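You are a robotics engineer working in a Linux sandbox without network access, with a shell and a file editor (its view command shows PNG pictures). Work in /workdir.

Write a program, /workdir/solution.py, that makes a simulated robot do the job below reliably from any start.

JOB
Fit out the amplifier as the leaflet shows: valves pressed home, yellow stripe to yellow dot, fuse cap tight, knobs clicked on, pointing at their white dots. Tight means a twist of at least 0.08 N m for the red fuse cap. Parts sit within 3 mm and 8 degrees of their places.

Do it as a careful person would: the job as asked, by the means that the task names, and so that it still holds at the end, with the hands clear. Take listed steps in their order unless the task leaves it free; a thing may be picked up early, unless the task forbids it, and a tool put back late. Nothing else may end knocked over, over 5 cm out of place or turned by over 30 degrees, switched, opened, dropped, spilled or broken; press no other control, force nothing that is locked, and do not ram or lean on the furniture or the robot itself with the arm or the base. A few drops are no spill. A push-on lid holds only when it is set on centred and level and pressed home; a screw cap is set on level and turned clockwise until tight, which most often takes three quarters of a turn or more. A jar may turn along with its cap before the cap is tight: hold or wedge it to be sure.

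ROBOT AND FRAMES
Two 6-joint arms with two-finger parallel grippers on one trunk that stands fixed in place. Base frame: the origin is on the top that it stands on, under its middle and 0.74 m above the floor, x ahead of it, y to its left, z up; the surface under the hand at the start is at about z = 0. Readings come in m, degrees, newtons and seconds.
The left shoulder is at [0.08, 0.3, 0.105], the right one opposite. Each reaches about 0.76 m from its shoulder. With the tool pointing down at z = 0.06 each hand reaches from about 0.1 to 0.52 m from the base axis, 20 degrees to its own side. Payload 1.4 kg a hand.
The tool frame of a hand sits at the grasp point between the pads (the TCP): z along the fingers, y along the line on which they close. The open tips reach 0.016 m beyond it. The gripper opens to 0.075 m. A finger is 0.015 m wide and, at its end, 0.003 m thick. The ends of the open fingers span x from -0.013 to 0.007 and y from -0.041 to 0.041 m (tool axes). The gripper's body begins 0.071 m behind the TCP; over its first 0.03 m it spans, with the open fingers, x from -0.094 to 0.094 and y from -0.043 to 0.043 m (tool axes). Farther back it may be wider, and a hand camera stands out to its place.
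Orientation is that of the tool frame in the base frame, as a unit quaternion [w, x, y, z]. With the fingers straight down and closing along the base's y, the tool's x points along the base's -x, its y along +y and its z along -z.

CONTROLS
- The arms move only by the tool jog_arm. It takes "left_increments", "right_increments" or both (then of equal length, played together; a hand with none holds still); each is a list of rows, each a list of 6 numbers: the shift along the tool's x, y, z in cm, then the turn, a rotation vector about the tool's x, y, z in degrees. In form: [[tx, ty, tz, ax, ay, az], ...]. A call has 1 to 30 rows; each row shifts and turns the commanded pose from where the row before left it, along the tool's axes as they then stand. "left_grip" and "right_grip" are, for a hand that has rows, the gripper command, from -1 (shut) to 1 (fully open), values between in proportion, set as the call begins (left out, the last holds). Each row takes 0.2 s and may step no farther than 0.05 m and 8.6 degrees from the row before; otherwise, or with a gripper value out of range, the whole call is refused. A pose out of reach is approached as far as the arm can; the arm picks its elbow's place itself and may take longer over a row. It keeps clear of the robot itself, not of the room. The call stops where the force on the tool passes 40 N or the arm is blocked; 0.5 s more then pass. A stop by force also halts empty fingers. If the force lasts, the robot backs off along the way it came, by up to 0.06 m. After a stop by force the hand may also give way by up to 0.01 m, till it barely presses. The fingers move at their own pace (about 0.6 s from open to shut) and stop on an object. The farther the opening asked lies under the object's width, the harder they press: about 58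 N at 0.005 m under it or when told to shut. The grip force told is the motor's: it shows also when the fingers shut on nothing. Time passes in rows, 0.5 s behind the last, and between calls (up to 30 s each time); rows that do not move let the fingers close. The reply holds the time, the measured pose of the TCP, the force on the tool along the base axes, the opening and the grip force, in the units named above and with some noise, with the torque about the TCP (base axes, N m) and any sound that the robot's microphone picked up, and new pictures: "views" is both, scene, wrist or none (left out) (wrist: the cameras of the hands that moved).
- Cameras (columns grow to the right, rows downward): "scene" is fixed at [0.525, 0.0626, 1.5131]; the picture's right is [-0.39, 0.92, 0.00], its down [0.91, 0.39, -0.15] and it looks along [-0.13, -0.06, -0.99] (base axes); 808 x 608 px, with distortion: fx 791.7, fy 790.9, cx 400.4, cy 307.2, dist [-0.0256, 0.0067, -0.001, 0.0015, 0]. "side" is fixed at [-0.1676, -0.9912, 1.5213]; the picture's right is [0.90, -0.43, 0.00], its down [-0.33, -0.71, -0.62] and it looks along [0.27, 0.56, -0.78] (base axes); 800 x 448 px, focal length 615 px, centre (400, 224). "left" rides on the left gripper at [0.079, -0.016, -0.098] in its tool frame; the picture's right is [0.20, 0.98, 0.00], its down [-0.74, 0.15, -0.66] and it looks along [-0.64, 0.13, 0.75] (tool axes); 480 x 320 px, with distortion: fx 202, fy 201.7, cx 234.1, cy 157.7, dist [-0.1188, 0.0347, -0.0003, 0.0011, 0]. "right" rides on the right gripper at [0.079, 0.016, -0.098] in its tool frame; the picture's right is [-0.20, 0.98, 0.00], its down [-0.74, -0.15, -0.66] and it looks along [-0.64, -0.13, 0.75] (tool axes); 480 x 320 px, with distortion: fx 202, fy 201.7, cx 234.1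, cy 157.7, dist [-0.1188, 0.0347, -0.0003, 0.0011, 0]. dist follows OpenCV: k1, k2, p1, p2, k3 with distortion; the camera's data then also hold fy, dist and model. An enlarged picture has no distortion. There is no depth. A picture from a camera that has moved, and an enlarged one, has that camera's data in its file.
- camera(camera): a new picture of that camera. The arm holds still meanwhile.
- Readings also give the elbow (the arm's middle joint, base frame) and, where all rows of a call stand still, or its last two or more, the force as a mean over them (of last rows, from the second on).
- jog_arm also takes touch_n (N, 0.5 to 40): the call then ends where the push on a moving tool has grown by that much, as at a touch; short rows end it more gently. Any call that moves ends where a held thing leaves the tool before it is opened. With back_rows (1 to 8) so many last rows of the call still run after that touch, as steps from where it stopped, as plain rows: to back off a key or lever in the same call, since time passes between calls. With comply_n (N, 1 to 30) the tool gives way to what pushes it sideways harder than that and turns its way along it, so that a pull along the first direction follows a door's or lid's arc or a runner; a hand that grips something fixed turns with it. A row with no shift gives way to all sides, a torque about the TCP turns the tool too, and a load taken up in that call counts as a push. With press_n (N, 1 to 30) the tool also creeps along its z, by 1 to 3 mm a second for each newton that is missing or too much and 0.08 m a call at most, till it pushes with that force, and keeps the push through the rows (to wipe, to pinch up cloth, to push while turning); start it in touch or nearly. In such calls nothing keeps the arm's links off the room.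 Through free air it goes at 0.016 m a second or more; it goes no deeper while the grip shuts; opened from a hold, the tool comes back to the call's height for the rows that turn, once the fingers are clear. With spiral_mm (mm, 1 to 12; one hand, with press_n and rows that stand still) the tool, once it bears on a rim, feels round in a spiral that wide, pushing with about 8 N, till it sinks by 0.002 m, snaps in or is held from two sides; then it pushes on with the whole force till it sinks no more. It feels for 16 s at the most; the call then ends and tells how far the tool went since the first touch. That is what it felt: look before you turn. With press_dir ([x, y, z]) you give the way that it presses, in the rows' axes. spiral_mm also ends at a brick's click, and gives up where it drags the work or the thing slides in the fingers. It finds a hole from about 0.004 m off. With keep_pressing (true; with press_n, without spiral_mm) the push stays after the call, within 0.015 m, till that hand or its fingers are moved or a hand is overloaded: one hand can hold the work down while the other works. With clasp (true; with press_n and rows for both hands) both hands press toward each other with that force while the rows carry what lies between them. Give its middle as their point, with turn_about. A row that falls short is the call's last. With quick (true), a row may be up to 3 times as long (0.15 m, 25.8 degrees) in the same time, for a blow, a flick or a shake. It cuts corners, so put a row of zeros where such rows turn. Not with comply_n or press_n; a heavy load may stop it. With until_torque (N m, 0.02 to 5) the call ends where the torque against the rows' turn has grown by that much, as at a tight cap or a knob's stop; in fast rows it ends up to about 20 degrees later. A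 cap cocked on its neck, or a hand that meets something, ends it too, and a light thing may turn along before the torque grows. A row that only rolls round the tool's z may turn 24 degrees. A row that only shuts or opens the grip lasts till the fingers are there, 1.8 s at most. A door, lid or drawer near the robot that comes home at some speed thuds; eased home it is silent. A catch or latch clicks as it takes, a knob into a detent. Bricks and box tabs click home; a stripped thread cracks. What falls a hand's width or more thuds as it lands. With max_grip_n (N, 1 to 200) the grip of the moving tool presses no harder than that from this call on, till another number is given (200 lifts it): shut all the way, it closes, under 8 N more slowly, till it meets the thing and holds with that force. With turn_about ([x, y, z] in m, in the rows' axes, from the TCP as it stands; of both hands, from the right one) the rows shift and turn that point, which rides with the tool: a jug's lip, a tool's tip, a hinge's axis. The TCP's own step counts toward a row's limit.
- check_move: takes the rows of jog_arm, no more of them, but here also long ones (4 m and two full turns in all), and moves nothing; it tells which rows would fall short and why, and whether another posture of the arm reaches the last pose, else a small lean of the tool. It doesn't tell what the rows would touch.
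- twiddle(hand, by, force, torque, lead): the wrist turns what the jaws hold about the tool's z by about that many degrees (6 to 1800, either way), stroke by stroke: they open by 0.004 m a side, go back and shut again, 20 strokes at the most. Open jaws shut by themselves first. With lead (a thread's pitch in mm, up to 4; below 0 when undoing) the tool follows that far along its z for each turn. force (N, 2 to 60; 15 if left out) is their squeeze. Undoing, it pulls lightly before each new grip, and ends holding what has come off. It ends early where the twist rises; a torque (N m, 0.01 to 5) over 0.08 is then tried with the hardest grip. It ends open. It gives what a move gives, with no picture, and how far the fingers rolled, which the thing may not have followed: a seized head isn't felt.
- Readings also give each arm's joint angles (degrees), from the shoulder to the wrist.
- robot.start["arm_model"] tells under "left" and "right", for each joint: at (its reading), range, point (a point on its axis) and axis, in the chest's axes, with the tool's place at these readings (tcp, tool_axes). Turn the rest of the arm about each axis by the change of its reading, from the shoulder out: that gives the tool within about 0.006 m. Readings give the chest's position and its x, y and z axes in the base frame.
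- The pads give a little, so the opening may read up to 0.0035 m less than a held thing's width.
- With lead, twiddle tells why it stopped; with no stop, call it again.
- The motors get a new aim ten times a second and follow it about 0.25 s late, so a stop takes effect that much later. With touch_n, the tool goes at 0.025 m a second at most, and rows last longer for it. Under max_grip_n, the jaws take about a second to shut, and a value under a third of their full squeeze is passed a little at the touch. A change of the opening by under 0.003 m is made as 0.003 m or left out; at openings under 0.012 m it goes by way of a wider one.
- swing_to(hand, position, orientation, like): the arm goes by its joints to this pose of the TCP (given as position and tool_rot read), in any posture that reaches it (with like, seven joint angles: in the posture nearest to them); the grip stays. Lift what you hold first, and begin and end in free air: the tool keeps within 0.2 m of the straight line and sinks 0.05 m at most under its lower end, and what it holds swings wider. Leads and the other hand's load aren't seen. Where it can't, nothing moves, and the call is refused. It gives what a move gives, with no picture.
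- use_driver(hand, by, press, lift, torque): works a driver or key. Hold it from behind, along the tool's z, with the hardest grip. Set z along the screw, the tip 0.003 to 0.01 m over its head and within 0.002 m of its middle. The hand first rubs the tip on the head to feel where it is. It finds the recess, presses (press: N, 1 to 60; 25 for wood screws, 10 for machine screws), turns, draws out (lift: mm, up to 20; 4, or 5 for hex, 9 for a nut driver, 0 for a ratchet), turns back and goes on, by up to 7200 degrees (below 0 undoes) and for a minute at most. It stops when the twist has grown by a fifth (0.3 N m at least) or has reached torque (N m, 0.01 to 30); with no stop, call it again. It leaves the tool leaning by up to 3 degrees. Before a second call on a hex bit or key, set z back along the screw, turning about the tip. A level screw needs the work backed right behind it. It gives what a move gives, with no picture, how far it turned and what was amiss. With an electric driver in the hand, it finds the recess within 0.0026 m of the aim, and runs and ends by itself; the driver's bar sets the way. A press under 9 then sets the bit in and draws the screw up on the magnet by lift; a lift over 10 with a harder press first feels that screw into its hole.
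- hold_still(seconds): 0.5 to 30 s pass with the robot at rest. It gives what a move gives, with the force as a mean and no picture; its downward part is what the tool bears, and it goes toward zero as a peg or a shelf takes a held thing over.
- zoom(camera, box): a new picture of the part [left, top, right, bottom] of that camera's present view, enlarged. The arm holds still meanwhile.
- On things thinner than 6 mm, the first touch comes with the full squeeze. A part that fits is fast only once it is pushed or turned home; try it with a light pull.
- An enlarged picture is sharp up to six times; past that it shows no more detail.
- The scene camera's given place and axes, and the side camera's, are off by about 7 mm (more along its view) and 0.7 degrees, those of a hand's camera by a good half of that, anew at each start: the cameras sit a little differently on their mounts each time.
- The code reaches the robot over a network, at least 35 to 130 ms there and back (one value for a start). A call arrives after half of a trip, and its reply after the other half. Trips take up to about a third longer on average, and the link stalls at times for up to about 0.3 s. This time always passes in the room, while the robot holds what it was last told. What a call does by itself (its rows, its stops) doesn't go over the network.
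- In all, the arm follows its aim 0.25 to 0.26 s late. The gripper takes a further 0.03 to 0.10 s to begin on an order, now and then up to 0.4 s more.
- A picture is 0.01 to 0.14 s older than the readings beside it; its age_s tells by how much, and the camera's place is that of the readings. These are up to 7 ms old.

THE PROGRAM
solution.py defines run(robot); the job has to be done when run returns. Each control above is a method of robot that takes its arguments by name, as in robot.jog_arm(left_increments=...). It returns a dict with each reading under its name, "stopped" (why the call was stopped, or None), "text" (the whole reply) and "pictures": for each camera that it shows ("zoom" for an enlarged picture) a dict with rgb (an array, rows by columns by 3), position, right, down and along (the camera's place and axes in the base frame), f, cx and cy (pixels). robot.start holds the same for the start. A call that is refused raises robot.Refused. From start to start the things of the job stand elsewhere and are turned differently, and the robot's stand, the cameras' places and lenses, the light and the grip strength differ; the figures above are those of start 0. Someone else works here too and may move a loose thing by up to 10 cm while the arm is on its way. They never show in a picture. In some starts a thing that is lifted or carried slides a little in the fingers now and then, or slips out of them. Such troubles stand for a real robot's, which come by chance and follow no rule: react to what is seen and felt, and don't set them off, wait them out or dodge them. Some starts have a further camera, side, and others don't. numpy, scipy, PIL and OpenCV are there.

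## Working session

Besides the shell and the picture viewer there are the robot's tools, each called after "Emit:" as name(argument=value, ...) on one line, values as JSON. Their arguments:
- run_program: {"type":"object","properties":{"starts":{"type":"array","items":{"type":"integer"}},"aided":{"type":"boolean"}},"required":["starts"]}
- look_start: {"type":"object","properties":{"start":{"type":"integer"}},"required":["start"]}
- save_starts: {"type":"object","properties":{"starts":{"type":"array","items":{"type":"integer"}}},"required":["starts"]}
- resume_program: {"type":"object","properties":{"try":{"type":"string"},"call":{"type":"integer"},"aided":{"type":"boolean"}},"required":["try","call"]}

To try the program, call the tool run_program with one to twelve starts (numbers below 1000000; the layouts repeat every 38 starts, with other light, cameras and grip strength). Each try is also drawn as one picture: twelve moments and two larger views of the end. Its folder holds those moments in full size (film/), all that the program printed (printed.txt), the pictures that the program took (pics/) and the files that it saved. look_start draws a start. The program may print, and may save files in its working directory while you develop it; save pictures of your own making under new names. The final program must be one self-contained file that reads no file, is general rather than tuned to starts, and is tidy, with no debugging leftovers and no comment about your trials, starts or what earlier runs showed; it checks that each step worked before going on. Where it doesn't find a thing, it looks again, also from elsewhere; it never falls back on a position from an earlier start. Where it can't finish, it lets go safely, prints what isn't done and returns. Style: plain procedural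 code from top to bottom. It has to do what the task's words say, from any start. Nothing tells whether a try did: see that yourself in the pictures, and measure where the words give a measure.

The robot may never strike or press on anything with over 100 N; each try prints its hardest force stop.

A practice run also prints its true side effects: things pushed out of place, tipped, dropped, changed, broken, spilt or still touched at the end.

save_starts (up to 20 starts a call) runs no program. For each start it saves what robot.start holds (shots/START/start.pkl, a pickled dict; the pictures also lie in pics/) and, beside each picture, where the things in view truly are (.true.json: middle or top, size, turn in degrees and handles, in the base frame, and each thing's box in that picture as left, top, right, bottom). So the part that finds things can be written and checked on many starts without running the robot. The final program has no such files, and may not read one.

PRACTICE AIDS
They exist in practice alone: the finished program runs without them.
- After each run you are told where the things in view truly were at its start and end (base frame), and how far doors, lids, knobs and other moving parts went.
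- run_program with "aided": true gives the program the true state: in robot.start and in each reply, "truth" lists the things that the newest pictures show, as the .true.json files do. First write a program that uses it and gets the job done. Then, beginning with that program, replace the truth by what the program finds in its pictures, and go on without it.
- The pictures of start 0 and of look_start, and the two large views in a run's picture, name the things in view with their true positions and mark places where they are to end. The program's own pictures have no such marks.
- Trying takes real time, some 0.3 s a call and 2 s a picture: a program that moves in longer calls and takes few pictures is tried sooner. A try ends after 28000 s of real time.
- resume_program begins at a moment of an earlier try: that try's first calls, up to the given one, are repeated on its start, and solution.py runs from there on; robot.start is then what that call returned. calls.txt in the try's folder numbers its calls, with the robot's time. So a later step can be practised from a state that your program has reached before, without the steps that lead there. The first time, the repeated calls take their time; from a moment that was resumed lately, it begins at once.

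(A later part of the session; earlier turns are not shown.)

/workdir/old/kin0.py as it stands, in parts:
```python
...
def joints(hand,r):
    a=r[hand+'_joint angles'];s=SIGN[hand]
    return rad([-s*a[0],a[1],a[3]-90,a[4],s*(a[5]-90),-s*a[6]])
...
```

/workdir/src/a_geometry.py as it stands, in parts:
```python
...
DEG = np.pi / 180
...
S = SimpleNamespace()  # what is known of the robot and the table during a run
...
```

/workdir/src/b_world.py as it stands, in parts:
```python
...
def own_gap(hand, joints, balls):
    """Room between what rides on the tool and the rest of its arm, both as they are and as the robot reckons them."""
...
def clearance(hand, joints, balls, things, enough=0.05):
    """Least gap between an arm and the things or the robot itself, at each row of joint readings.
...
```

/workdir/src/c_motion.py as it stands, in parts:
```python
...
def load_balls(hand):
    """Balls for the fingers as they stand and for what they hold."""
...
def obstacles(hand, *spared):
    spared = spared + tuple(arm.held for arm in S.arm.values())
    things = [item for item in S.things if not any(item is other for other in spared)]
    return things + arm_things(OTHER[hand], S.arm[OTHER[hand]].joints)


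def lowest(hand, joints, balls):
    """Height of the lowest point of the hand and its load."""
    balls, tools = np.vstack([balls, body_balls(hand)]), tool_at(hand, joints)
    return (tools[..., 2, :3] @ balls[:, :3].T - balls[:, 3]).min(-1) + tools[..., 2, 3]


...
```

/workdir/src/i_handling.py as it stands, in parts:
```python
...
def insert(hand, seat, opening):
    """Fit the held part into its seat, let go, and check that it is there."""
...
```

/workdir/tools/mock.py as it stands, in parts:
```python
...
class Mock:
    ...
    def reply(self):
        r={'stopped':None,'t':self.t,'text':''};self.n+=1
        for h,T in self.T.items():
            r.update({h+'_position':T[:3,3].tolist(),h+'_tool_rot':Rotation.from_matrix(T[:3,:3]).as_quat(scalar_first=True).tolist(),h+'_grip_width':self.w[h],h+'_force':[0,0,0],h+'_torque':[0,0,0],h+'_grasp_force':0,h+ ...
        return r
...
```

```bash
cd /workdir; cat src/a_geometry.py; cat src/b_world.py
```

```text
"""Fit out the valve amplifier as its leaflet shows.

The chassis is the measuring standard: the fixed cameras and both arms are
calibrated against its sockets, and all poses (4x4 matrices, metres) live in
the frame that results.  Each part is then found, picked up, set down and
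gripped anew where its final grip is out of reach, fitted, and checked.
"""
from types import SimpleNamespace

import cv2
import numpy as np
from scipy import ndimage
from scipy.optimize import least_squares
from scipy.spatial import ConvexHull
from scipy.spatial.transform import Rotation

MM = 0.001
DEG = np.pi / 180
UP = np.array([0.0, 0.0, 1.0])

S = SimpleNamespace()  # what is known of the robot and the table during a run


class Setback(Exception):
    """A step did not work out; the caller looks again and tries anew."""


# ---------------------------------------------------------------- poses

def turn(axis, angle):
    """Rotation(s) about the x (0), y (1) or z (2) axis."""
    angle = np.asarray(angle, float)
    i, j = (axis + 1) % 3, (axis + 2) % 3
    pose = np.zeros(angle.shape + (4, 4))
    pose[..., axis, axis] = pose[..., 3, 3] = 1
    pose[..., i, i] = pose[..., j, j] = np.cos(angle)
    pose[..., j, i] = np.sin(angle)
    pose[..., i, j] = -pose[..., j, i]
    return pose


def shift(vector):
    vector = np.asarray(vector, float)
    pose = np.tile(np.eye(4), vector.shape[:-1] + (1, 1))
    pose[..., :3, 3] = vector
    return pose


def lifted(pose, height):
    return shift(np.multiply.outer(height, UP)) @ pose


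def inverse(pose):
    result = pose.copy()
    result[..., :3, :3] = np.swapaxes(pose[..., :3, :3], -1, -2)
    result[..., :3, 3] = -(result[..., :3, :3] @ pose[..., :3, 3:])[..., 0]
    return result


def carry(pose, points):
    """Points (m, 3) moved by one pose or by many."""
    points = np.asarray(points, float)
    moved = np.atleast_2d(points) @ np.swapaxes(pose[..., :3, :3], -1, -2) + pose[..., None, :3, 3]
    return moved[..., 0, :] if points.ndim == 1 else moved


def from_vector(vector):
    """Pose from a shift and a rotation vector."""
    pose = shift(vector[..., :3])
    pose[..., :3, :3] = Rotation.from_rotvec(vector[..., 3:]).as_matrix()
    return pose


def to_vector(pose):
    return np.concatenate([pose[..., :3, 3], Rotation.from_matrix(pose[..., :3, :3]).as_rotvec()], -1)


def length(vector):
    return np.linalg.norm(vector, axis=-1)


def unit(vector):
    return vector / np.maximum(length(vector), 1e-12)[..., None]


def wrap(angle):
    return (angle + np.pi) % (2 * np.pi) - np.pi


def heading(pose):
    return np.arctan2(pose[..., 1, 0], pose[..., 0, 0])


def lean(pose):
    """Angle between a pose's z axis and the vertical."""
    return np.arccos(np.clip(pose[..., 2, 2], -1, 1))


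def upright(pose):
    """The pose with its lean taken out by the shortest turn."""
    axis = unit(np.cross(pose[:3, 2], UP) + [1e-12, 0, 0])
    result = from_vector(np.r_[0, 0, 0, axis * lean(pose)]) @ pose
    result[:3, 3] = pose[:3, 3]
    return result


def in_batches(function, rows, size=1000):
    """A function of many rows, worked out a batch at a time to save memory."""
    return np.concatenate([function(rows[first:first + size]) for first in range(0, max(len(rows), 1), size)])


def lattice(*axes):
    """All combinations of the given coordinates, one per row."""
    return np.stack(np.meshgrid(*axes, indexing="ij"), -1).reshape(-1, len(axes))


# ---------------------------------------------------------------- arm kinematics

SIDE = {"left": 1.0, "right": -1.0}
OTHER = {"left": "right", "right": "left"}
UPPER_ARM, FOREARM, WRIST = 0.264, np.array([0.245, 0.0, 0.06]), 0.074
FLANGE = turn(1, np.pi / 2) @ shift([0.044, 0.0, 0.1663])
FINGERTIP = 17.5 * MM * UP  # in the tool frame
STIFFNESS = np.array([80.0, 80.0, 80.0, 10.0, 10.0, 10.0])  # N m / rad
LINK_MASS = np.array([1.47, 0.98, 0.87, 0.7])
JOINT_AXIS = (2, 1, 1, 1, 2, 0)
LOW = np.array([-148, -88, -88, -88, -88, -118]) * DEG
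HIGH = np.array([148, 118, 85, 88, 88, 118]) * DEG


def shoulder(hand):
    return np.array([0.06, 0.3 * SIDE[hand], 0.105])


def link_frames(hand, joints):
    """Nominal frames of the six joints, then of the tool."""
    steps = (shoulder(hand), [0.02, 0, 0], [0, 0, UPPER_ARM], FOREARM, [WRIST, 0, 0], [0, 0, 0])
    frames = [np.eye(4)]
    for k, step in enumerate(steps):
        frames.append(frames[-1] @ shift(step) @ turn(JOINT_AXIS[k], joints[..., k]))
    return frames[1:] + [frames[-1] @ FLANGE]


def nominal_joints(hand, pose):
    """Joint angles for a tool pose, and whether the arm is long enough for it."""
    wrist = pose @ inverse(FLANGE)
    reach = wrist[..., :3, 3] - shoulder(hand)
    swing = np.arctan2(reach[..., 1], reach[..., 0])
    axes = turn(2, -swing) @ wrist
    pitch = np.arctan2(-axes[..., 2, 0], axes[..., 0, 0])
    out = np.hypot(reach[..., 0], reach[..., 1]) - 0.02 - WRIST * np.cos(pitch)
    up = reach[..., 2] + WRIST * np.sin(pitch)
    span, fore = np.hypot(out, up), length(FOREARM)
    at_shoulder = (UPPER_ARM ** 2 + span ** 2 - fore ** 2) / (2 * UPPER_ARM * span)
    at_elbow = (span ** 2 - UPPER_ARM ** 2 - fore ** 2) / (2 * UPPER_ARM * fore)
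    second = np.arctan2(out, up) - np.arccos(np.clip(at_shoulder, -1, 1))
    third = np.arccos(np.clip(at_elbow, -1, 1)) - np.arctan2(FOREARM[0], FOREARM[2])
    joints = np.stack([swing, second, third, wrap(pitch - second - third),
                       np.arcsin(np.clip(axes[..., 1, 0], -1, 1)),
                       np.arctan2(-axes[..., 1, 2], axes[..., 1, 1])], -1)
    return joints, np.abs(at_elbow) < 1


def joint_torques(frames, point, force):
    """Torque about each joint of a force that acts at a point."""
    return np.stack([(np.cross(point - frame[..., :3, 3], force) * frame[..., :3, axis]).sum(-1)
                     for frame, axis in zip(frames, JOINT_AXIS)], -1)


def gravity_torques(hand, joints):
    frames = link_frames(hand, joints)
    origin = [frame[..., :3, 3] for frame in frames]
    centres = ((origin[1] + origin[2]) / 2, (origin[2] + origin[3]) / 2, origin[4],
               carry(frames[6], [-0.044, 0, -0.1]))
    return sum(joint_torques(frames, centre, -9.8 * mass * UP) * (np.arange(6) <= last)
               for centre, mass, last in zip(centres, LINK_MASS, (1, 2, 3, 5)))


def true_frames(hand, joints, errors=None):
    """Where the links truly are at these joint readings.

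    `errors` has four rows: joint zeros, joint sag per N m, the pose error of
    the arm's base, and that of the camera's mount.
    """
    zero, sag, base, _ = S.arm[hand].errors if errors is None else errors
    base = shift(shoulder(hand)) @ from_vector(base) @ shift(-shoulder(hand))
    return [base @ frame for frame in link_frames(hand, joints + zero + sag * gravity_torques(hand, joints))]


def tool_at(hand, joints):
    return true_frames(hand, joints)[6]


def joints_for(hand, pose):
    """Joint readings at which the tool truly has a pose, and their room to the joint limits."""
    zero, sag, base, _ = S.arm[hand].errors
    base = shift(shoulder(hand)) @ from_vector(base) @ shift(-shoulder(hand))
    joints, reached = nominal_joints(hand, inverse(base) @ pose)
    joints = joints - zero - sag * gravity_torques(hand, joints - zero)
    bend = np.maximum(joints[..., 2] + np.arctan2(FOREARM[0], FOREARM[2]), 0)
    spare_reach = (UPPER_ARM + length(FOREARM)) * (1 - np.cos(bend / 2)) - 2.5 * MM
    room = np.minimum(np.minimum(joints - LOW, HIGH - joints).min(-1), spare_reach / (2.2 * MM) * DEG)
    return joints, np.where(reached, room, -1.0)


# ---------------------------------------------------------------- shapes

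# The chassis frame has x along the long side and y toward the transformers.
PLATE, SOCKET_TOP, HOLDER_TOP, SHAFT_TOP = 52 * MM, 66 * MM, 74 * MM, 68 * MM
SOCKETS = np.array([[x, y, SOCKET_TOP / MM] for x, y in
                    ((-124, 6), (-66, 6), (-8, 6), (50, 6), (118, 6), (-124, -58), (-60, -58))]) * MM
HOLDER = np.array([-4 * MM, -58 * MM, HOLDER_TOP])
SHAFTS = np.array([[x, -58, SHAFT_TOP / MM] for x in (44, 85, 126)]) * MM
YELLOW_DOTS = SOCKETS - [0, 13.5 * MM, 0]
WHITE_DOTS = np.array([[x, -39 * MM, PLATE] for x in SHAFTS[:, 0]])
LEAD, THREAD = 1.5 * MM, 4.5 * MM  # how far the fuse cap goes down in one turn, and in all
KEY_PLAY = 13 * DEG  # how far a valve can turn either way in its socket
BLOCK_TOP = 18 * MM
HOLES = {"large block": lattice((-33, 33), (-70, 0, 70), [18]) * MM, "small block": np.array([[-27, 0, 18]]) * MM}
FUSE_HOLE = np.array([33, 0, 18]) * MM
CELL, CLUTTER_TOP = 2 * MM, 26 * MM


def box(x, y, z, rounding=0.0):
    """A solid from its spans in mm; `rounding` rounds its upright edges."""
    spans = np.array([x, y, z]) * MM
    return spans.mean(1), (spans[:, 1] - spans[:, 0]) / 2, rounding * MM


def rod(radius, bottom, top, x=0.0, y=0.0):
    return box((x - radius, x + radius), (y - radius, y + radius), (bottom, top), radius)


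SOLIDS = {
    "tall": [rod(16, 0, 22), rod(14.5, 22, 91), rod(10, -13, 0)],
    "short": [rod(16, 0, 22), rod(14, 22, 58), rod(10, -13, 0)],
    "fat": [rod(16, 0, 102), rod(19.5, 32, 80), rod(22, 44, 70), rod(10, -13, 0)],
    "can": [rod(19.5, 0, 79)],
    "fuse": [rod(3, 0, 32)],
    "cap": [rod(13, 0, 26)],
    "knob": [rod(12, 0, 18)],
    "large block": [box((-60, 60), (-100, 100), (0, 18))],
    "small block": [box((-56, 56), (-28, 28), (0, 18))],
    "chassis": ([box((-164, 164), (-112, 112), (0, PLATE / MM + 2)), rod(8, 0, HOLDER_TOP / MM, *HOLDER[:2] / MM)]
                + [box(x, (50, 105), (0, 104), 5) for x in ((-144, -72), (-56, 16), (54, 143))]
                + [rod(17, 0, z, x, y) for x, y, z in SOCKETS / MM]
                + [rod(3, 0, z, x, y) for x, y, z in SHAFTS / MM]),
    "leaflet": [box((-220, 220), (-10, 305), (-120, 8))],
    "clutter": [box((0, 760), (0, 1600), (0, CLUTTER_TOP / MM))],
    "mast": [rod(58, 0, 80), rod(42, 0, 900)],
    "pedestal": [rod(36, -105, 35), box((-37, 37), (-100, 100), (-105, -101))],
    "base": [box((-36, 36), (-100, 100), (-105, -38), 30)],  # the robot keeps its hand clear of this
    "upper arm": [box((-32, 32), (-42, 42), (-32, 300), 15)],
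    "forearm": [box((-35, 40), (-40, 40), (-35, 90), 10), box((0, 215), (-34, 34), (25, 92), 10)],
    "hand": [box((-150, 110), (-70, 70), (-280, 20), 30)],
}
CORNERS = {kind: np.concatenate([centre + half * lattice((-1, 1), (-1, 1), (-1, 1)) for centre, half, _ in solids])
           for kind, solids in SOLIDS.items()}


def thing(kind, pose, **more):
    """A thing on the table: `checked` from close by, `home` once it is fitted.

    Its stripe or pointer lies toward +x; that `mark` is unseen (so guessed), rough or exact.
    """
    return SimpleNamespace(kind=kind, pose=pose, checked=False, mark="unseen", home=False, **more)


def solid_distance(solids, points):
    """Signed distance of points from a set of solids."""
    nearest = np.inf
    for centre, half, rounding in solids:
        x, y, z = (np.abs(points[..., k] - centre[k]) - half[k] for k in range(3))
        x, y = x + rounding, y + rounding
        flat = np.hypot(np.maximum(x, 0), np.maximum(y, 0)) + np.minimum(np.maximum(x, y), 0) - rounding
        solid = np.hypot(np.maximum(flat, 0), np.maximum(z, 0)) + np.minimum(np.maximum(flat, z), 0)
        nearest = np.minimum(nearest, solid)
    return nearest


def clutter_distance(item, points):
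    """Distance of points from the things that are no part of the job, as mapped on the table."""
    cells = np.clip(np.rint(points[:, :2] / CELL).astype(int), 0, np.array(item.map.shape) - 1)
    flat, z = item.map[cells[:, 0], cells[:, 1]], points[:, 2] - CLUTTER_TOP
    return np.hypot(np.maximum(flat, 0), np.maximum(z, 0)) + np.minimum(np.maximum(flat, z), 0)


def corners(item):
    return carry(item.pose, CORNERS[item.kind])


def gap(points, radii, things, table=0.0, enough=0.05):
    """Least gap between each set of balls (n, m, 3) and the things or the table, if not enough."""
    flat, size = points.reshape(-1, 3), np.broadcast_to(radii, points.shape[:-1]).ravel()
    low, high = np.ascontiguousarray(flat.T) - size - enough, np.ascontiguousarray(flat.T) + size + enough
    least, most, nearest = low.min(1, initial=9), high.max(1, initial=-9), flat[:, 2] - table
    for item in things:
        hull = corners(item)
        start, end = hull.min(0), hull.max(0)
        if (start < most).all() and (end > least).all():
            near = np.flatnonzero((low[2] < end[2]) & (low[0] < end[0]) & (high[0] > start[0])
                                  & (low[1] < end[1]) & (high[1] > start[1]))
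            local = carry(inverse(item.pose), flat[near])
            found = clutter_distance(item, local) if item.kind == "clutter" else solid_distance(SOLIDS[item.kind], local)
            nearest[near] = np.minimum(nearest[near], found)
    return (nearest - size).reshape(points.shape[:-1]).min(-1, initial=enough)


def finger_back(z):
    """The x of a finger's slanting edge at this z, both in mm in the tool frame."""
    return np.interp(z, (-52, -36, -10, 16), (-93, -55, -30, -6))


def finger_balls(opening):
    """Rows of x, y, z and radius that outline the fingers in the tool frame."""
    rows = []
    for z in (16.5, 11, 5, -2, -10, -18, -26, -35, -44, -53):
        radius = np.interp(z, (-43, -25, -10, 16), (10, 6, 3, 1.5))
        front, back = 6.5 - radius, finger_back(z) + radius
        for x in np.linspace(front, back, int((front - back) / (4 + 1.2 * radius)) + 2):
            rows += [(x, side * (opening / MM / 2 + radius), z, radius) for side in (-1, 1)]
    return np.array(rows) * MM


def body_balls(hand):
    """Balls that outline the rest of the gripper and its camera."""
    rows = [(x, y, -72, 14) for x in (-82, -57, -32, -6) for y in (-32, -11, 11, 32)]
    rows += [(-44, 0, z, 32) for z in (-105, -135, -165)] + [(-80, 0, -96, 18)]
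    rows += [(x, -SIDE[hand] * x / 5, -117 + x / 10, 8) for x in (0, 15, 30, 45, 60)]
    return np.array(rows + [(87, -18 * SIDE[hand], -108, 21)]) * MM


def part_balls(kind):
    """Balls that outline a round part in its own frame."""
    rows = []
    for centre, half, radius in SOLIDS[kind]:
        rim = min(radius, 5 * MM)
        for z in np.linspace(rim - half[2], half[2] - rim, int(half[2] / (8 * MM)) + 2) + centre[2]:
            rows += [(*(radius - rim) * np.array([np.cos(a), np.sin(a)]), z, rim) for a in np.arange(8) * np.pi / 4]
    return np.array(rows)


ARM_BALLS = {1: [(0, 0, 150, 42), (0, 0, 205, 45), (0, 0, 264, 55)],
             2: [(0, 0, 50, 52), (50, 0, 60, 42), (95, 0, 60, 38), (140, 0, 60, 38), (185, 0, 60, 40), (245, 0, 60, 48)],
             3: [(37, 0, 0, 38), (74, 0, 0, 36), (74, 0, 42, 36), (74, 0, 80, 38)]}


def arm_things(hand, joints):
    frames = true_frames(hand, joints)
    return [thing("upper arm", frames[1]), thing("forearm", frames[2]), thing("hand", frames[6])]


def fixed_things():
    """The robot's mast and the pedestals of its arms."""
    origin = np.mean([arm.errors[2, :3] for arm in S.arm.values()], 0) * [1, 1, 0]
    return [thing("mast", shift(origin))] + [thing("pedestal", shift(origin + shoulder(hand))) for hand in SIDE]


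def own_gap(hand, joints, balls):
    """Room between what rides on the tool and the rest of its arm, both as they are and as the robot reckons them."""
    balls, true, read = np.vstack([balls, body_balls(hand)]), true_frames(hand, joints), link_frames(hand, joints)
    upper, fore, read_upper, base = (
        (solid_distance(SOLIDS[kind], carry(inverse(frame) @ tools, balls[:, :3])) - balls[:, 3]).min(-1)
        for kind, frame, tools in (("upper arm", true[1], true[6]), ("forearm", true[2], true[6]),
                                   ("upper arm", read[1], read[6]), ("base", shift(shoulder(hand)), read[6])))
    return np.where(fore > 8 * MM, np.minimum(upper - 2 * MM, np.minimum(read_upper, base) - 12 * MM), -1.0)


def clearance(hand, joints, balls, things, enough=0.05):
    """Least gap between an arm and the things or the robot itself, at each row of joint readings.

    `balls` is what rides on the tool besides the gripper's body: fingers and load.
    """
    if len(joints) > 500:
        return in_batches(lambda some: clearance(hand, some, balls, things, enough), joints, 500)
    frames = true_frames(hand, joints)
    groups = [(6, np.vstack([balls, body_balls(hand)]))] + [(k, np.array(rows) * MM) for k, rows in ARM_BALLS.items()]
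    points = np.concatenate([carry(frames[k], rows[:, :3]) for k, rows in groups], -2)
    radii = np.concatenate([rows[:, 3] for _, rows in groups])
    return np.minimum(own_gap(hand, joints, balls), gap(points, radii, things + fixed_things(), 0.0, enough))
```

```bash
cd /workdir; export OMP_NUM_THREADS=1 OPENBLAS_NUM_THREADS=1; cat tools/lib.py; cat tools/t_grasp.py | head -20; cat > /tmp/a.py <<'E'
import sys; sys.path.insert(0,'tools')
from lib import *
import pickle
for c in (231,233):
    vars(S).update(pickle.load(open(f'runs/042_start43/ck_{c}.pkl','rb')))
    a=S.arm['left']
    print(c,'aim',a.aim/DEG,'joints',a.joints/DEG, S.reply['left_joint angles'], S.reply['left_position'], S.reply.get('stopped'))
    print(S.reply['text'][:700])
    b=load_balls('left')
    print('own',own_gap('left',a.joints[None],b)*1000,'clear',clearance('left',a.joints[None],b,obstacles('left'))*1000, 'low', lowest('left',a.joints,b))
print(S.arm['left'].errors[0]/DEG, S.arm['left'].errors[2])
E
python3 /tmp/a.py
```

```text
# offline access to the program's modules
import glob,pickle,sys,os,time
for f in sorted(glob.glob('/workdir/src/[a-z]_*.py')): exec(compile(open(f).read(),f,'exec'))
np.set_printoptions(precision=2,suppress=True,linewidth=170)
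def fake(start): set_up(SimpleNamespace(start=start))
def drawn(view,items,others=(),size=None,crop=None):
    im=view.rgb.astype(np.uint8);K=2;im=cv2.resize(im,None,fx=K,fy=K,interpolation=cv2.INTER_CUBIC)
    for it in items:
        P=edge_profiles(view,it,2*MM,others)[0]
        for u in (project(view,P) if len(P) else []): cv2.circle(im,tuple(np.rint((u+.5)*K-.5).astype(int)),1,(0,255,0),-1)
    if crop is not None:
        u=project(view,middle(items[0]));w=int(crop*view.f/length(middle(items[0])-view.pose[:3,3])*K);im=cv2.getRectSubPix(im,(w,w),tuple(map(float,u*K)))
    return im if size is None else cv2.resize(im,size,interpolation=cv2.INTER_AREA)
def sheet(ims,cols,name='view/a.png'):
    ims=list(ims)+[ims[0]*0]*(-len(ims)%cols);cv2.imwrite('/workdir/'+name,np.vstack([np.hstack(ims[k:k+cols]) for k in range(0,len(ims),cols)])[...,::-1])
def log(*a): print(*a)
def versus(it,view=None): return ''
def checkpoint(n): pass
def keep_views(*a): pass
# which lying valves can be taken, in the surveyed states
exec(open('/workdir/tools/lib.py').read())
import re
def surveyed(run):
    cks=sorted(int(re.findall(r'\d+',f)[-1]) for f in glob.glob(f'runs/{run}/ck_*.pkl'))
    vars(S).update(pickle.load(open(f'runs/{run}/ck_{cks[1]}.pkl','rb')));S.shunned=[]
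def taking(item):
    return np.array([[np.hstack([grip_costs(hand, item, item.pose, grips, 0.022, width + 2 * play) + cost / 2 for grips, width, cost in grip_families(item.kind)]) + (play < 5 * MM) for hand in SIDE] for play in (7*MM,3.5*MM)])
if __name__=='__main__':
  for run in sys.argv[1:]:
    surveyed(run);s=''
    for it in S.things:
        if it.kind in PARTS:
            c=taking(it)
            if c.min()>2 or 10<lean(it.pose)/DEG<80: s+=' | %s@%s L%.0f c%.1f n%d'%(it.kind,np.round(middle(it)*100).astype(int),lean(it.pose)/DEG,c.min(),np.isfinite(c).sum())
    print(run,s,[k for k in STOCK if missing(k)])
231 aim [ 39.37 -50.32  71.55   2.52 -24.02  12.14] joints [ 38.65 -49.53  71.37   1.74 -23.1   11.76] [-38.7, -49.5, 0.0, 161.4, 1.7, 66.8, -11.8] [0.3009, 0.4197, 0.1092] None
t: 308.3
left_position: [0.3009, 0.4197, 0.1092]
left_tool_rot: [0.557, -0.084, 0.823, 0.077]
left_force: [-0.3, -0.3, -0.8]
left_torque: [-0.02, 0.0, -0.02]
left_grip_width: 0.0371
left_grasp_force: 0.2
left_joint angles: [-38.7, -49.5, 0.0, 161.4, 1.7, 66.8, -11.8]
left_elbow: [-0.0811, 0.1869, 0.2761]
right_position: [-0.0729, -0.4896, 0.1992]
right_tool_rot: [0.08, 0.872, 0.457, -0.152]
right_force: [-0.4, -0.7, -0.8]
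right_torque: [0.01, -0.02, 0.04]
right_grip_width: 0.0
right_grasp_force: 10.3
right_joint angles: [-125.1, -14.8, 0.0, 100.1, 74.9, 89.8, -0.4]
right_elbow: [0.087, -0.261, 0.3601]
left joints allow a turn about the tool's z of: [100.0, -130.0]
chest position: [-0.0001, -
own [46.61] clear [14.11] low 0.042468602675180794
233 aim [-131.26  -39.57   24.65  172.57   25.44  -91.45] joints [-128.43  -39.6    24.43  172.25   27.74  -90.21] [-51.2, -63.5, 0.0, 111.9, 64.4, 62.6, -89.7] [0.1834, 0.3936, 0.3362] None
t: 316.4
left_position: [0.1834, 0.3936, 0.3362]
left_tool_rot: [0.366, 0.39, 0.721, 0.44]
left_force: [0.4, -0.8, 0.1]
left_torque: [-0.01, 0.01, 0.03]
left_grip_width: 0.0371
left_grasp_force: 0.0
left_joint angles: [-51.2, -63.5, 0.0, 111.9, 64.4, 62.6, -89.7]
left_elbow: [-0.075, 0.1321, 0.2232]
right_position: [-0.0729, -0.4896, 0.1992]
right_tool_rot: [0.08, 0.872, 0.457, -0.152]
right_force: [0.5, 0.1, 0.1]
right_torque: [-0.02, 0.0, 0.02]
right_grip_width: 0.0
right_grasp_force: 10.4
right_joint angles: [-125.1, -14.8, 0.0, 100.1, 74.9, 89.8, -0.4]
right_elbow: [0.087, -0.261, 0.3601]
chest position: [-0.0001, -0.0001, 0.1052]
chest axes: [[1.0, 0.0, 0.0], [0.0, 1.0, 0.0], [0.0, 0.0,
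own [-1000.] clear [-1000.] low 0.3140573037389591
[-0.36 -0.08 -0.47  2.04 -0.57 -0.39] [ 0.   -0.01 -0.    0.   -0.01 -0.  ]
```

View /workdir/runs/042_start43/film.png

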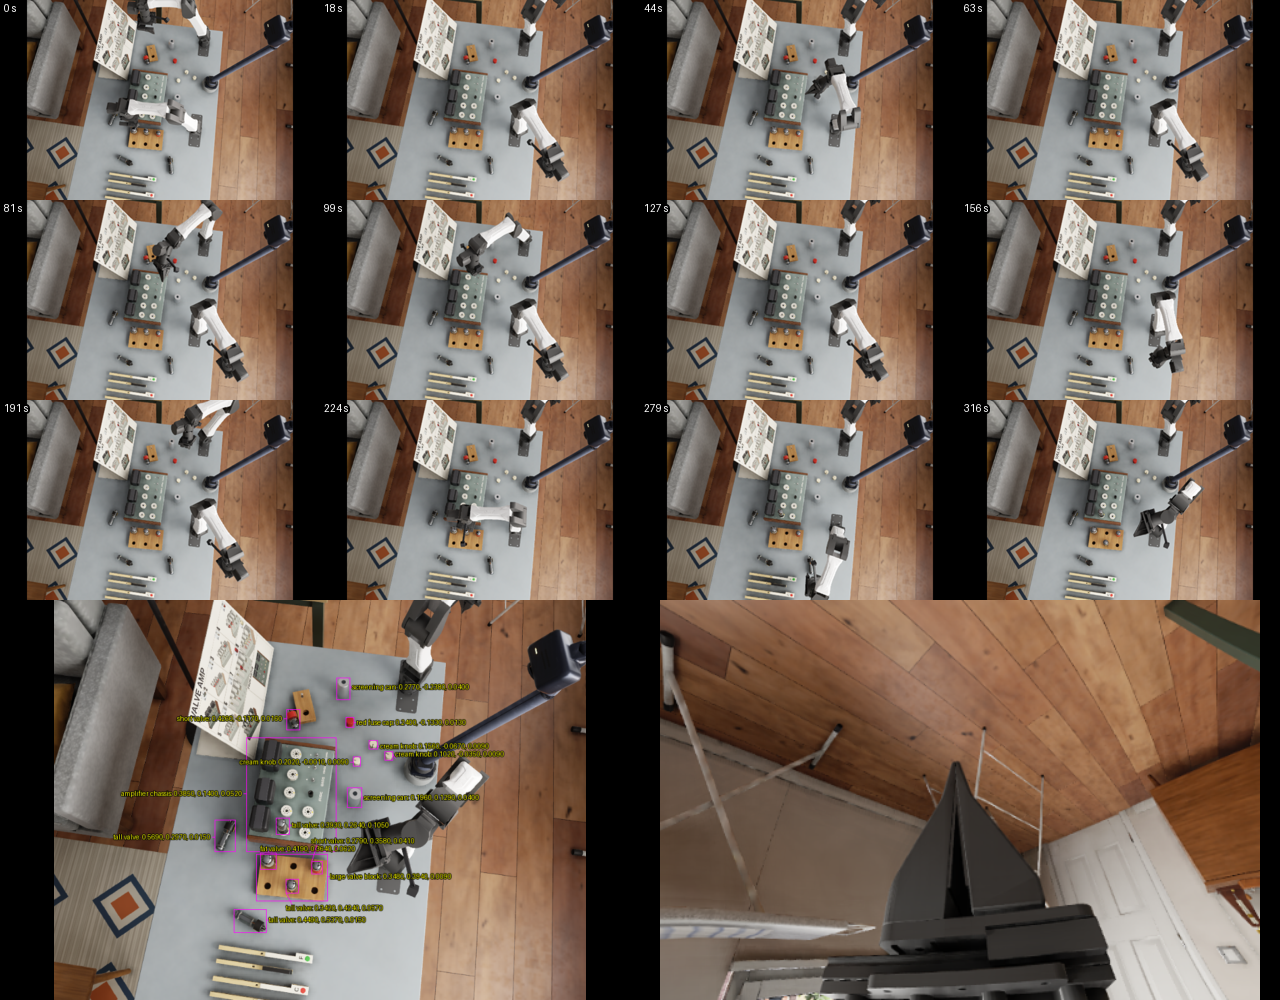

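```bash
cd /workdir; cat src/d_cameras.py src/y_setup.py
```

```text
# ---------------------------------------------------------------- cameras

def stated_pose(picture):
    axes = np.stack([picture["right"], picture["down"], picture["along"]], 1)
    pose = shift(picture["position"])
    pose[:3, :3] = Rotation.from_matrix(axes).as_matrix()
    return pose


def hand_camera(hand, joints, errors=None):
    errors = S.arm[hand].errors if errors is None else errors
    return true_frames(hand, joints, errors)[6] @ S.arm[hand].mount @ from_vector(errors[3])


def camera_pose(camera):
    return S.scene_pose if camera == "scene" else hand_camera(camera, S.arm[camera].joints)


def raw_pixels(camera, pose, points):
    """Where points fall in a camera's plain, distorted picture."""
    lens = S.lens[camera]
    local = carry(inverse(pose), points)
    flat = local[..., :2] / np.maximum(local[..., 2:], 1e-3)
    square = np.minimum((flat ** 2).sum(-1, keepdims=True), 3.0)
    k1, k2 = lens.get("dist", (0, 0))[:2]
    return flat * (1 + k1 * square + k2 * square ** 2) * lens["f"] + [lens["cx"], lens["cy"]]


def picture_size(camera):
    return np.array(S.lens[camera]["rgb"].shape[1::-1])


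def in_frame(camera, pose, points, border=10):
    pixels = raw_pixels(camera, pose, points)
    return ((pixels > border) & (pixels < picture_size(camera) - border)).all(-1)


def around(points, border):
    """Points that enclose the given ones with a border."""
    return (np.atleast_2d(points)[:, None] + border * np.vstack([np.eye(3), -np.eye(3)])).reshape(-1, 3)


def look(camera, points=None):
    """An undistorted picture that is enlarged to just show these points."""
    size = picture_size(camera)
    middle, half = size / 2, size / 2
    if points is not None:
        pixels = np.clip(raw_pixels(camera, camera_pose(camera), points), 0, size)
        half = half * np.clip(((np.ptp(pixels, axis=0) + 6) / size).max(), 1 / 6, 1)
        middle = np.clip((pixels.min(0) + pixels.max(0)) / 2, half, size - half)
    picture = S.robot.zoom(camera=camera, box=[int(round(v)) for v in np.r_[middle - half, middle + half]])
    return as_view(camera, picture["pictures"]["zoom"])


def as_view(camera, picture):
    view = SimpleNamespace(camera=camera, rgb=np.uint8(picture["rgb"]), f=picture["f"],
                           centre=np.array([picture["cx"], picture["cy"]]) - 0.5, pose=S.scene_pose,
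                           size=np.array(picture["rgb"].shape[1::-1]), colours={})
    if camera != "scene":
        view.joints = nominal_joints(camera, stated_pose(picture) @ inverse(S.arm[camera].mount))[0]
        view.pose = hand_camera(camera, view.joints)
    view.robot = robot_balls(view)
    return view


def project(view, points, pose=None):
    local = carry(inverse(view.pose if pose is None else pose), points)
    return local[..., :2] / np.maximum(local[..., 2:], 1e-3) * view.f + view.centre


def sample(view, points, image=None):
    """The picture's values at world points (..., 3); NaN outside the picture."""
    image = view.rgb if image is None else image
    pixels = np.clip(project(view, points.reshape(-1, 3)), -9, 9999).astype(np.float32)
    padded = np.resize(pixels, (len(pixels) // 1000 + 1, 1000, 2))
    values = cv2.remap(image, padded, None, cv2.INTER_LINEAR).reshape((-1,) + image.shape[2:])[:len(pixels)]
    values = values.astype(np.float32)
    values[(pixels[:, 0] < 0) | (pixels[:, 1] < 0) | (pixels[:, 0] > view.size[0] - 1) | (pixels[:, 1] > view.size[1] - 1)] = np.nan
    return values.reshape(points.shape[:-1] + image.shape[2:])


def plane_points(pose, half, step):
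    """A grid on the x-y plane of a pose; the first index runs along x."""
    xs, ys = (np.arange(-round(h / step), round(h / step) + 1) * step for h in np.broadcast_to(half, 2))
    return carry(pose, lattice(xs, ys, [0.0])).reshape(len(xs), len(ys), 3)


def ring_mean(image, inner, outer):
    """Mean of an image over a ring (radii in cells) round each cell, leaving out NaN."""
    radius = np.hypot(*np.mgrid[-int(outer):int(outer) + 1, -int(outer):int(outer) + 1])
    ring = ((radius >= inner) & (radius <= outer)).astype(np.float32)
    known = cv2.filter2D(np.isfinite(image).astype(np.float32), -1, ring)
    return np.where(known > 0.5 * ring.sum(), cv2.filter2D(np.nan_to_num(image), -1, ring) / (known + 1e-6), np.nan)


def peak(image):
    """Place (to a fraction of a cell) and value of an image's maximum; no value on its border."""
    i, j = np.unravel_index(image.argmax(), image.shape)
    if not (0 < i < image.shape[0] - 1 and 0 < j < image.shape[1] - 1):
        return np.array([i, j]), -np.inf
    lines = image[i - 1:i + 2, j], image[i, j - 1:j + 2]
    return np.array([i, j]) + [(a - c) / min(2 * (a - 2 * b + c), -1e-9) for a, b, c in lines], image[i, j]


# ---------------------------------------------------------------- the chassis as a measuring standard

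def socket_pattern(view, guess, reach, turns, scales=(1.0,)):
    """Search round a guessed chassis pose for the seven white sockets.

    Returns the best chassis pose and, for each socket that shows, its number and pixel.
    """
    step, span = 2 * MM, 80
    points = plane_points(lifted(guess, SOCKET_TOP), reach + span * step, step)
    white = np.log(sample(view, points).min(2) + 10)
    rim = ring_mean(white, 5.5, 7)
    response = np.nan_to_num(np.minimum(rim - ring_mean(white, 10, 12), 3 * (rim - ring_mean(white, 0, 5))))
    response = np.clip(response, 0, 0.5)
    wide, size = ndimage.gaussian_filter(response, 1), len(response) - 2 * span
    best = (-1.0,)
    for angle, scale in lattice(turns, scales):
        cells = np.rint(carry(turn(2, angle), SOCKETS)[:, :2] * scale / step).astype(int) + span
        total = sum(wide[i:i + size, j:j + size] for i, j in cells)
        if total.max() > best[0]:
            best = total.max(), angle, cells, np.array(np.unravel_index(total.argmax(), total.shape))
    _, angle, cells, corner = best
    found = []
    for number, (i, j) in enumerate(cells + corner):
        place, value = peak(wide[i - 4:i + 5, j - 4:j + 5])
        if value > 0.1:
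            found.append((number, project(view, points[int(i - 3.5 + place[0]), int(j - 3.5 + place[1])])))
    return guess @ shift(np.r_[(corner - size // 2) * step, 0]) @ turn(2, angle), found


MARKS = np.vstack([SOCKETS, YELLOW_DOTS, WHITE_DOTS])


def measure_marks(view, chassis, reach):
    """Number and pixel of each ring of pin holes and each dot that shows near its place."""
    step = MM / 4
    flat = plane_points(np.eye(4), 12 * MM, step)
    holes = carry(turn(2, (22.5 + 45 * np.arange(8)) * DEG), np.array([8.7 * MM, 0, 0]))
    ring = cv2.GaussianBlur(np.float32(length(flat[:, :, None] - holes).min(2) > 1.3 * MM), (0, 0), 1.5)
    band = np.float32(np.abs(length(flat) - 9 * MM) < 2.4 * MM)
    dot = cv2.GaussianBlur(np.float32(length(flat) < 2 * MM), (0, 0), 1.5)[35:-35, 35:-35]
    grey, yellow = view.rgb.mean(2, np.float32), view.rgb @ np.float32([1, 1, -2])
    found = []
    for number, mark in enumerate(MARKS):
        template, image, mask, needed = ((ring, grey, band, 0.6) if number < 7 else
                                         (dot, yellow if number < 14 else grey, None, 0.8))
        patch = sample(view, plane_points(chassis @ shift(mark), len(template) // 2 * step + reach, step), image)
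        if np.isfinite(patch).all() and np.ptp(patch) > 30:
            match = cv2.matchTemplate(patch, template, cv2.TM_CCOEFF_NORMED, mask=mask)
            place, value = peak(np.nan_to_num(match, posinf=0, neginf=0))
            if value > needed:
                found.append((number, project(view, carry(chassis, mark + np.r_[place - len(match) // 2, 0] * step))))
    return found


def resect(view, chassis, found, doubt):
    """The camera pose from which the marks fall on their pixels, its covariance, and the marks that agree."""
    marks, pixels = carry(chassis, MARKS[[number for number, _ in found]]), np.array([pixel for _, pixel in found])
    noise = 0.15 + 0.06 * MM * view.f / length(marks - view.pose[:3, 3]).mean()

    def misfit(change):
        return np.r_[(project(view, marks, view.pose @ from_vector(change)) - pixels).ravel() / noise,
                     change / np.repeat(doubt, 3)]

    fit = least_squares(misfit, np.zeros(6), loss="soft_l1", x_scale=0.01)
    agreeing = (length(fit.fun[:-6].reshape(-1, 2)) < 4).sum()
    return view.pose @ from_vector(fit.x), np.linalg.inv(fit.jac.T @ fit.jac), agreeing


def locate_camera(view, chassis, doubt):
    """Pose of a view as the chassis tells it, with its covariance; None if too little shows."""
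    _, found = socket_pattern(view, chassis, 0.07, np.arange(-8, 9) * DEG, (0.9, 0.95, 1.0, 1.05, 1.1))
    trial = SimpleNamespace(**vars(view))
    for reach in (4 * MM, 2.5 * MM, 1.5 * MM, None):
        if len(found) < 4:
            return None
        trial.pose, covariance, agreeing = resect(view, chassis, found, doubt)
        found = measure_marks(trial, chassis, reach) if reach else found
    return (trial.pose, covariance) if agreeing >= 10 else None


def chassis_from(view, guess, reach):
    """The level chassis pose that a view shows, taking the view's own pose as right."""
    chassis, _ = socket_pattern(view, guess, reach, np.arange(0, 360, 2) * DEG)
    for _ in range(2):
        located = locate_camera(view, chassis, (0.01, 0.7 * DEG))
        if located is None:
            return None
        seen = view.pose @ inverse(located[0]) @ chassis
        ray = seen[:3, 3] - view.pose[:3, 3]
        chassis = shift(seen[:3, 3] - ray * seen[2, 3] / ray[2]) @ turn(2, heading(seen))
    return chassis


def find_leaflet(view):
    """Pose of the leaflet's sloping face: the whitest patch of its size."""
    white = cv2.GaussianBlur(np.log(view.rgb.min(2) + np.float32(10)), (0, 0), 1.5)
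    edge = np.linspace(-1, 1, 15)
    rim = np.vstack([lattice(edge, (-1, 1), [0]), lattice((-1, 1), edge, [0])])
    inside, outside = (rim * [0.21 + d, 0.1485 + d, 0] + [0, 0.1485, 0] for d in (-0.008, 0.012))
    x, y, angle = lattice(np.arange(0.4, 0.8, 0.008), np.arange(-0.6, 0.4, 0.008), np.arange(-8, 9, 4) * DEG).T
    poses = shift(np.c_[x, y, 0 * x]) @ turn(2, angle - np.pi / 2) @ turn(0, 60 * DEG)
    bright = np.percentile(white, 80)

    def merit(some):
        inner, outer = (sample(view, carry(some, points), white) for points in (inside, outside))
        return np.nan_to_num(np.clip(inner - outer, -0.2, 0.2) * (inner > bright)).sum(1)

    return poses[in_batches(merit, poses).argmax()]


# ---------------------------------------------------------------- calibration

USUAL_ERRORS = np.array([np.zeros(6), [0, 0.04, 0.07, 0.3, 0.75, 0.5], [0, 0, 0, 0, -1.1, 0], np.zeros(6)]) * DEG
ERROR_SPREAD = np.array([np.full(6, 3 * DEG), np.array([0.01, 0.04, 0.05, 0.2, 0.5, 0.5]) * DEG,
                         np.repeat([0.02, 1 * DEG], 3), np.repeat([0.005, 0.4 * DEG], 3)])


def fit_arm(hand):
    """Fit the arm's errors to all camera poses located so far; returns each pose's misfit."""
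    arm = S.arm[hand]
    joints, seen, covariance = (np.array(column) for column in zip(*arm.sightings))
    play = np.diag(np.repeat([0.4 * MM, 0.08 * DEG], 3) ** 2)
    weight = np.linalg.inv(np.linalg.cholesky(covariance + play))

    def misfit(scaled):
        errors = USUAL_ERRORS + scaled.reshape(4, 6) * ERROR_SPREAD
        return np.r_[(weight @ to_vector(inverse(seen) @ hand_camera(hand, joints, errors))[..., None]).ravel(), scaled]

    fit = least_squares(misfit, ((arm.errors - USUAL_ERRORS) / ERROR_SPREAD).ravel(), loss="soft_l1", f_scale=2.0)
    arm.errors = USUAL_ERRORS + fit.x.reshape(4, 6) * ERROR_SPREAD
    return length(fit.fun[:-24].reshape(-1, 6))


def viewpoints(hand, target, distances, flattest, count, ahead=8 * DEG):
    """Random joint readings at which the hand's camera has a point at least some angle `ahead` of its axis."""
    slant, azimuth, roll, distance, ahead = S.random.uniform(
        (0, -np.pi, -np.pi, distances[0], ahead), (flattest, np.pi, np.pi, distances[1], ahead / 2 + 18 * DEG), (count, 5)).T
    cameras = (shift(target) @ turn(2, azimuth) @ turn(1, np.pi - slant) @ turn(2, roll)
               @ shift(np.multiply.outer(-distance, UP)) @ turn(0, -ahead))
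    joints, room = joints_for(hand, cameras @ inverse(S.arm[hand].mount))
    return joints[(room > 6 * DEG) & (np.abs(joints[:, 4]) < 70 * DEG)]


def calibrate(hand, count=14):
    """Look at the chassis from many postures and fit the arm's errors."""
    arm = S.arm[hand]
    set_jaws(hand, 0.0, 5)
    marks, balls = carry(S.chassis.pose, MARKS), load_balls(hand)
    for _ in range(3):
        choices = viewpoints(hand, marks.mean(0), (0.2, 0.33), 50 * DEG, 12000)
        choices = choices[(clearance(hand, choices, balls, obstacles(hand)) > 0.045)
                          & (lowest(hand, choices, balls) > HEADROOM + 0.02)
                          & in_frame(hand, hand_camera(hand, choices), marks, 20).all(1)]
        if not len(choices):
            continue
        chosen = [choices[lowest(hand, choices, balls).argmax()]]
        while len(chosen) < count:
            chosen.append(choices[length((choices[:, None] - chosen) * [2, 2, 2, 1, 1, 0.7]).min(1).argmax()])
        joints = chosen[0]
        while chosen:
            joints = chosen.pop(length(np.array(chosen) - joints).argmin())
            travel(hand, joints)
            view = look(hand, around(marks, 0.015 if len(arm.sightings) > 2 else 0.05))
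            located = locate_camera(view, S.chassis.pose, (0.03, 5 * DEG))
            if located:
                arm.sightings.append((view.joints, *located))
                misfits = fit_arm(hand)
        if len(arm.sightings) > 0.7 * count and np.median(misfits) < 3:
            return
    raise Setback(f"the {hand} arm could not be calibrated")


# ---------------------------------------------------------------- the job

PATIENCE = 7  # setbacks with one part before giving up


def set_up(robot):
    S.robot, S.things, S.shunned, S.ghosts, S.random = robot, [], [], [], np.random.default_rng(0)
    S.lens, S.clicked, S.tight = robot.start["pictures"], False, False
    S.scene_pose = stated_pose(S.lens["scene"])
    S.arm = {hand: SimpleNamespace(errors=USUAL_ERRORS.copy(), sightings=[], held=None, asked=0.075, refuge=None,
                                   mount=inverse(read_pose(robot.start, hand))
                                   @ stated_pose(robot.start["pictures"][hand])) for hand in SIDE}
    take_in(robot.start)
    for arm in S.arm.values():
        arm.aim = arm.joints


def rise(hand):
    """Lift the hand from among the parts at the start and swing it out of the way."""
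    aim = S.arm[hand].aim
    pose, swing = link_frames(hand, aim)[6], turn(2, aim[0])
    aims = []
    for share in np.linspace(0.2, 1, 5):
        raised = swing @ turn(1, -35 * DEG * share) @ inverse(swing) @ pose
        raised[:3, 3] = pose[:3, 3] + 0.13 * share * UP
        aims.append(nominal_joints(hand, raised)[0])
    send(hand, aims + [np.r_[aim[0], parked(hand)[1:]], parked(hand), parked(hand)])


def find_chassis():
    """Fix the frame: find the chassis and the leaflet, and locate the scene camera against the chassis."""
    for swing in (125, 90, 60):
        view = look("scene")
        rough, _ = socket_pattern(view, shift([0.4, 0, 0]), 0.4, np.arange(0, 360, 2) * DEG)
        close = look("scene", corners(thing("chassis", rough)))
        pose = chassis_from(close, rough, 0.03)
        located = pose is not None and locate_camera(close, pose, (0.01, 0.7 * DEG))
        if located:
            S.chassis, S.scene_pose, view.pose = thing("chassis", pose), located[0], located[0]
            S.things, S.last_seen = [S.chassis, thing("leaflet", find_leaflet(view))], pose[:3, 3]
            return
        for hand in SIDE:
            park(hand, swing - 30)
    raise Setback("the amplifier is not to be seen")
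```

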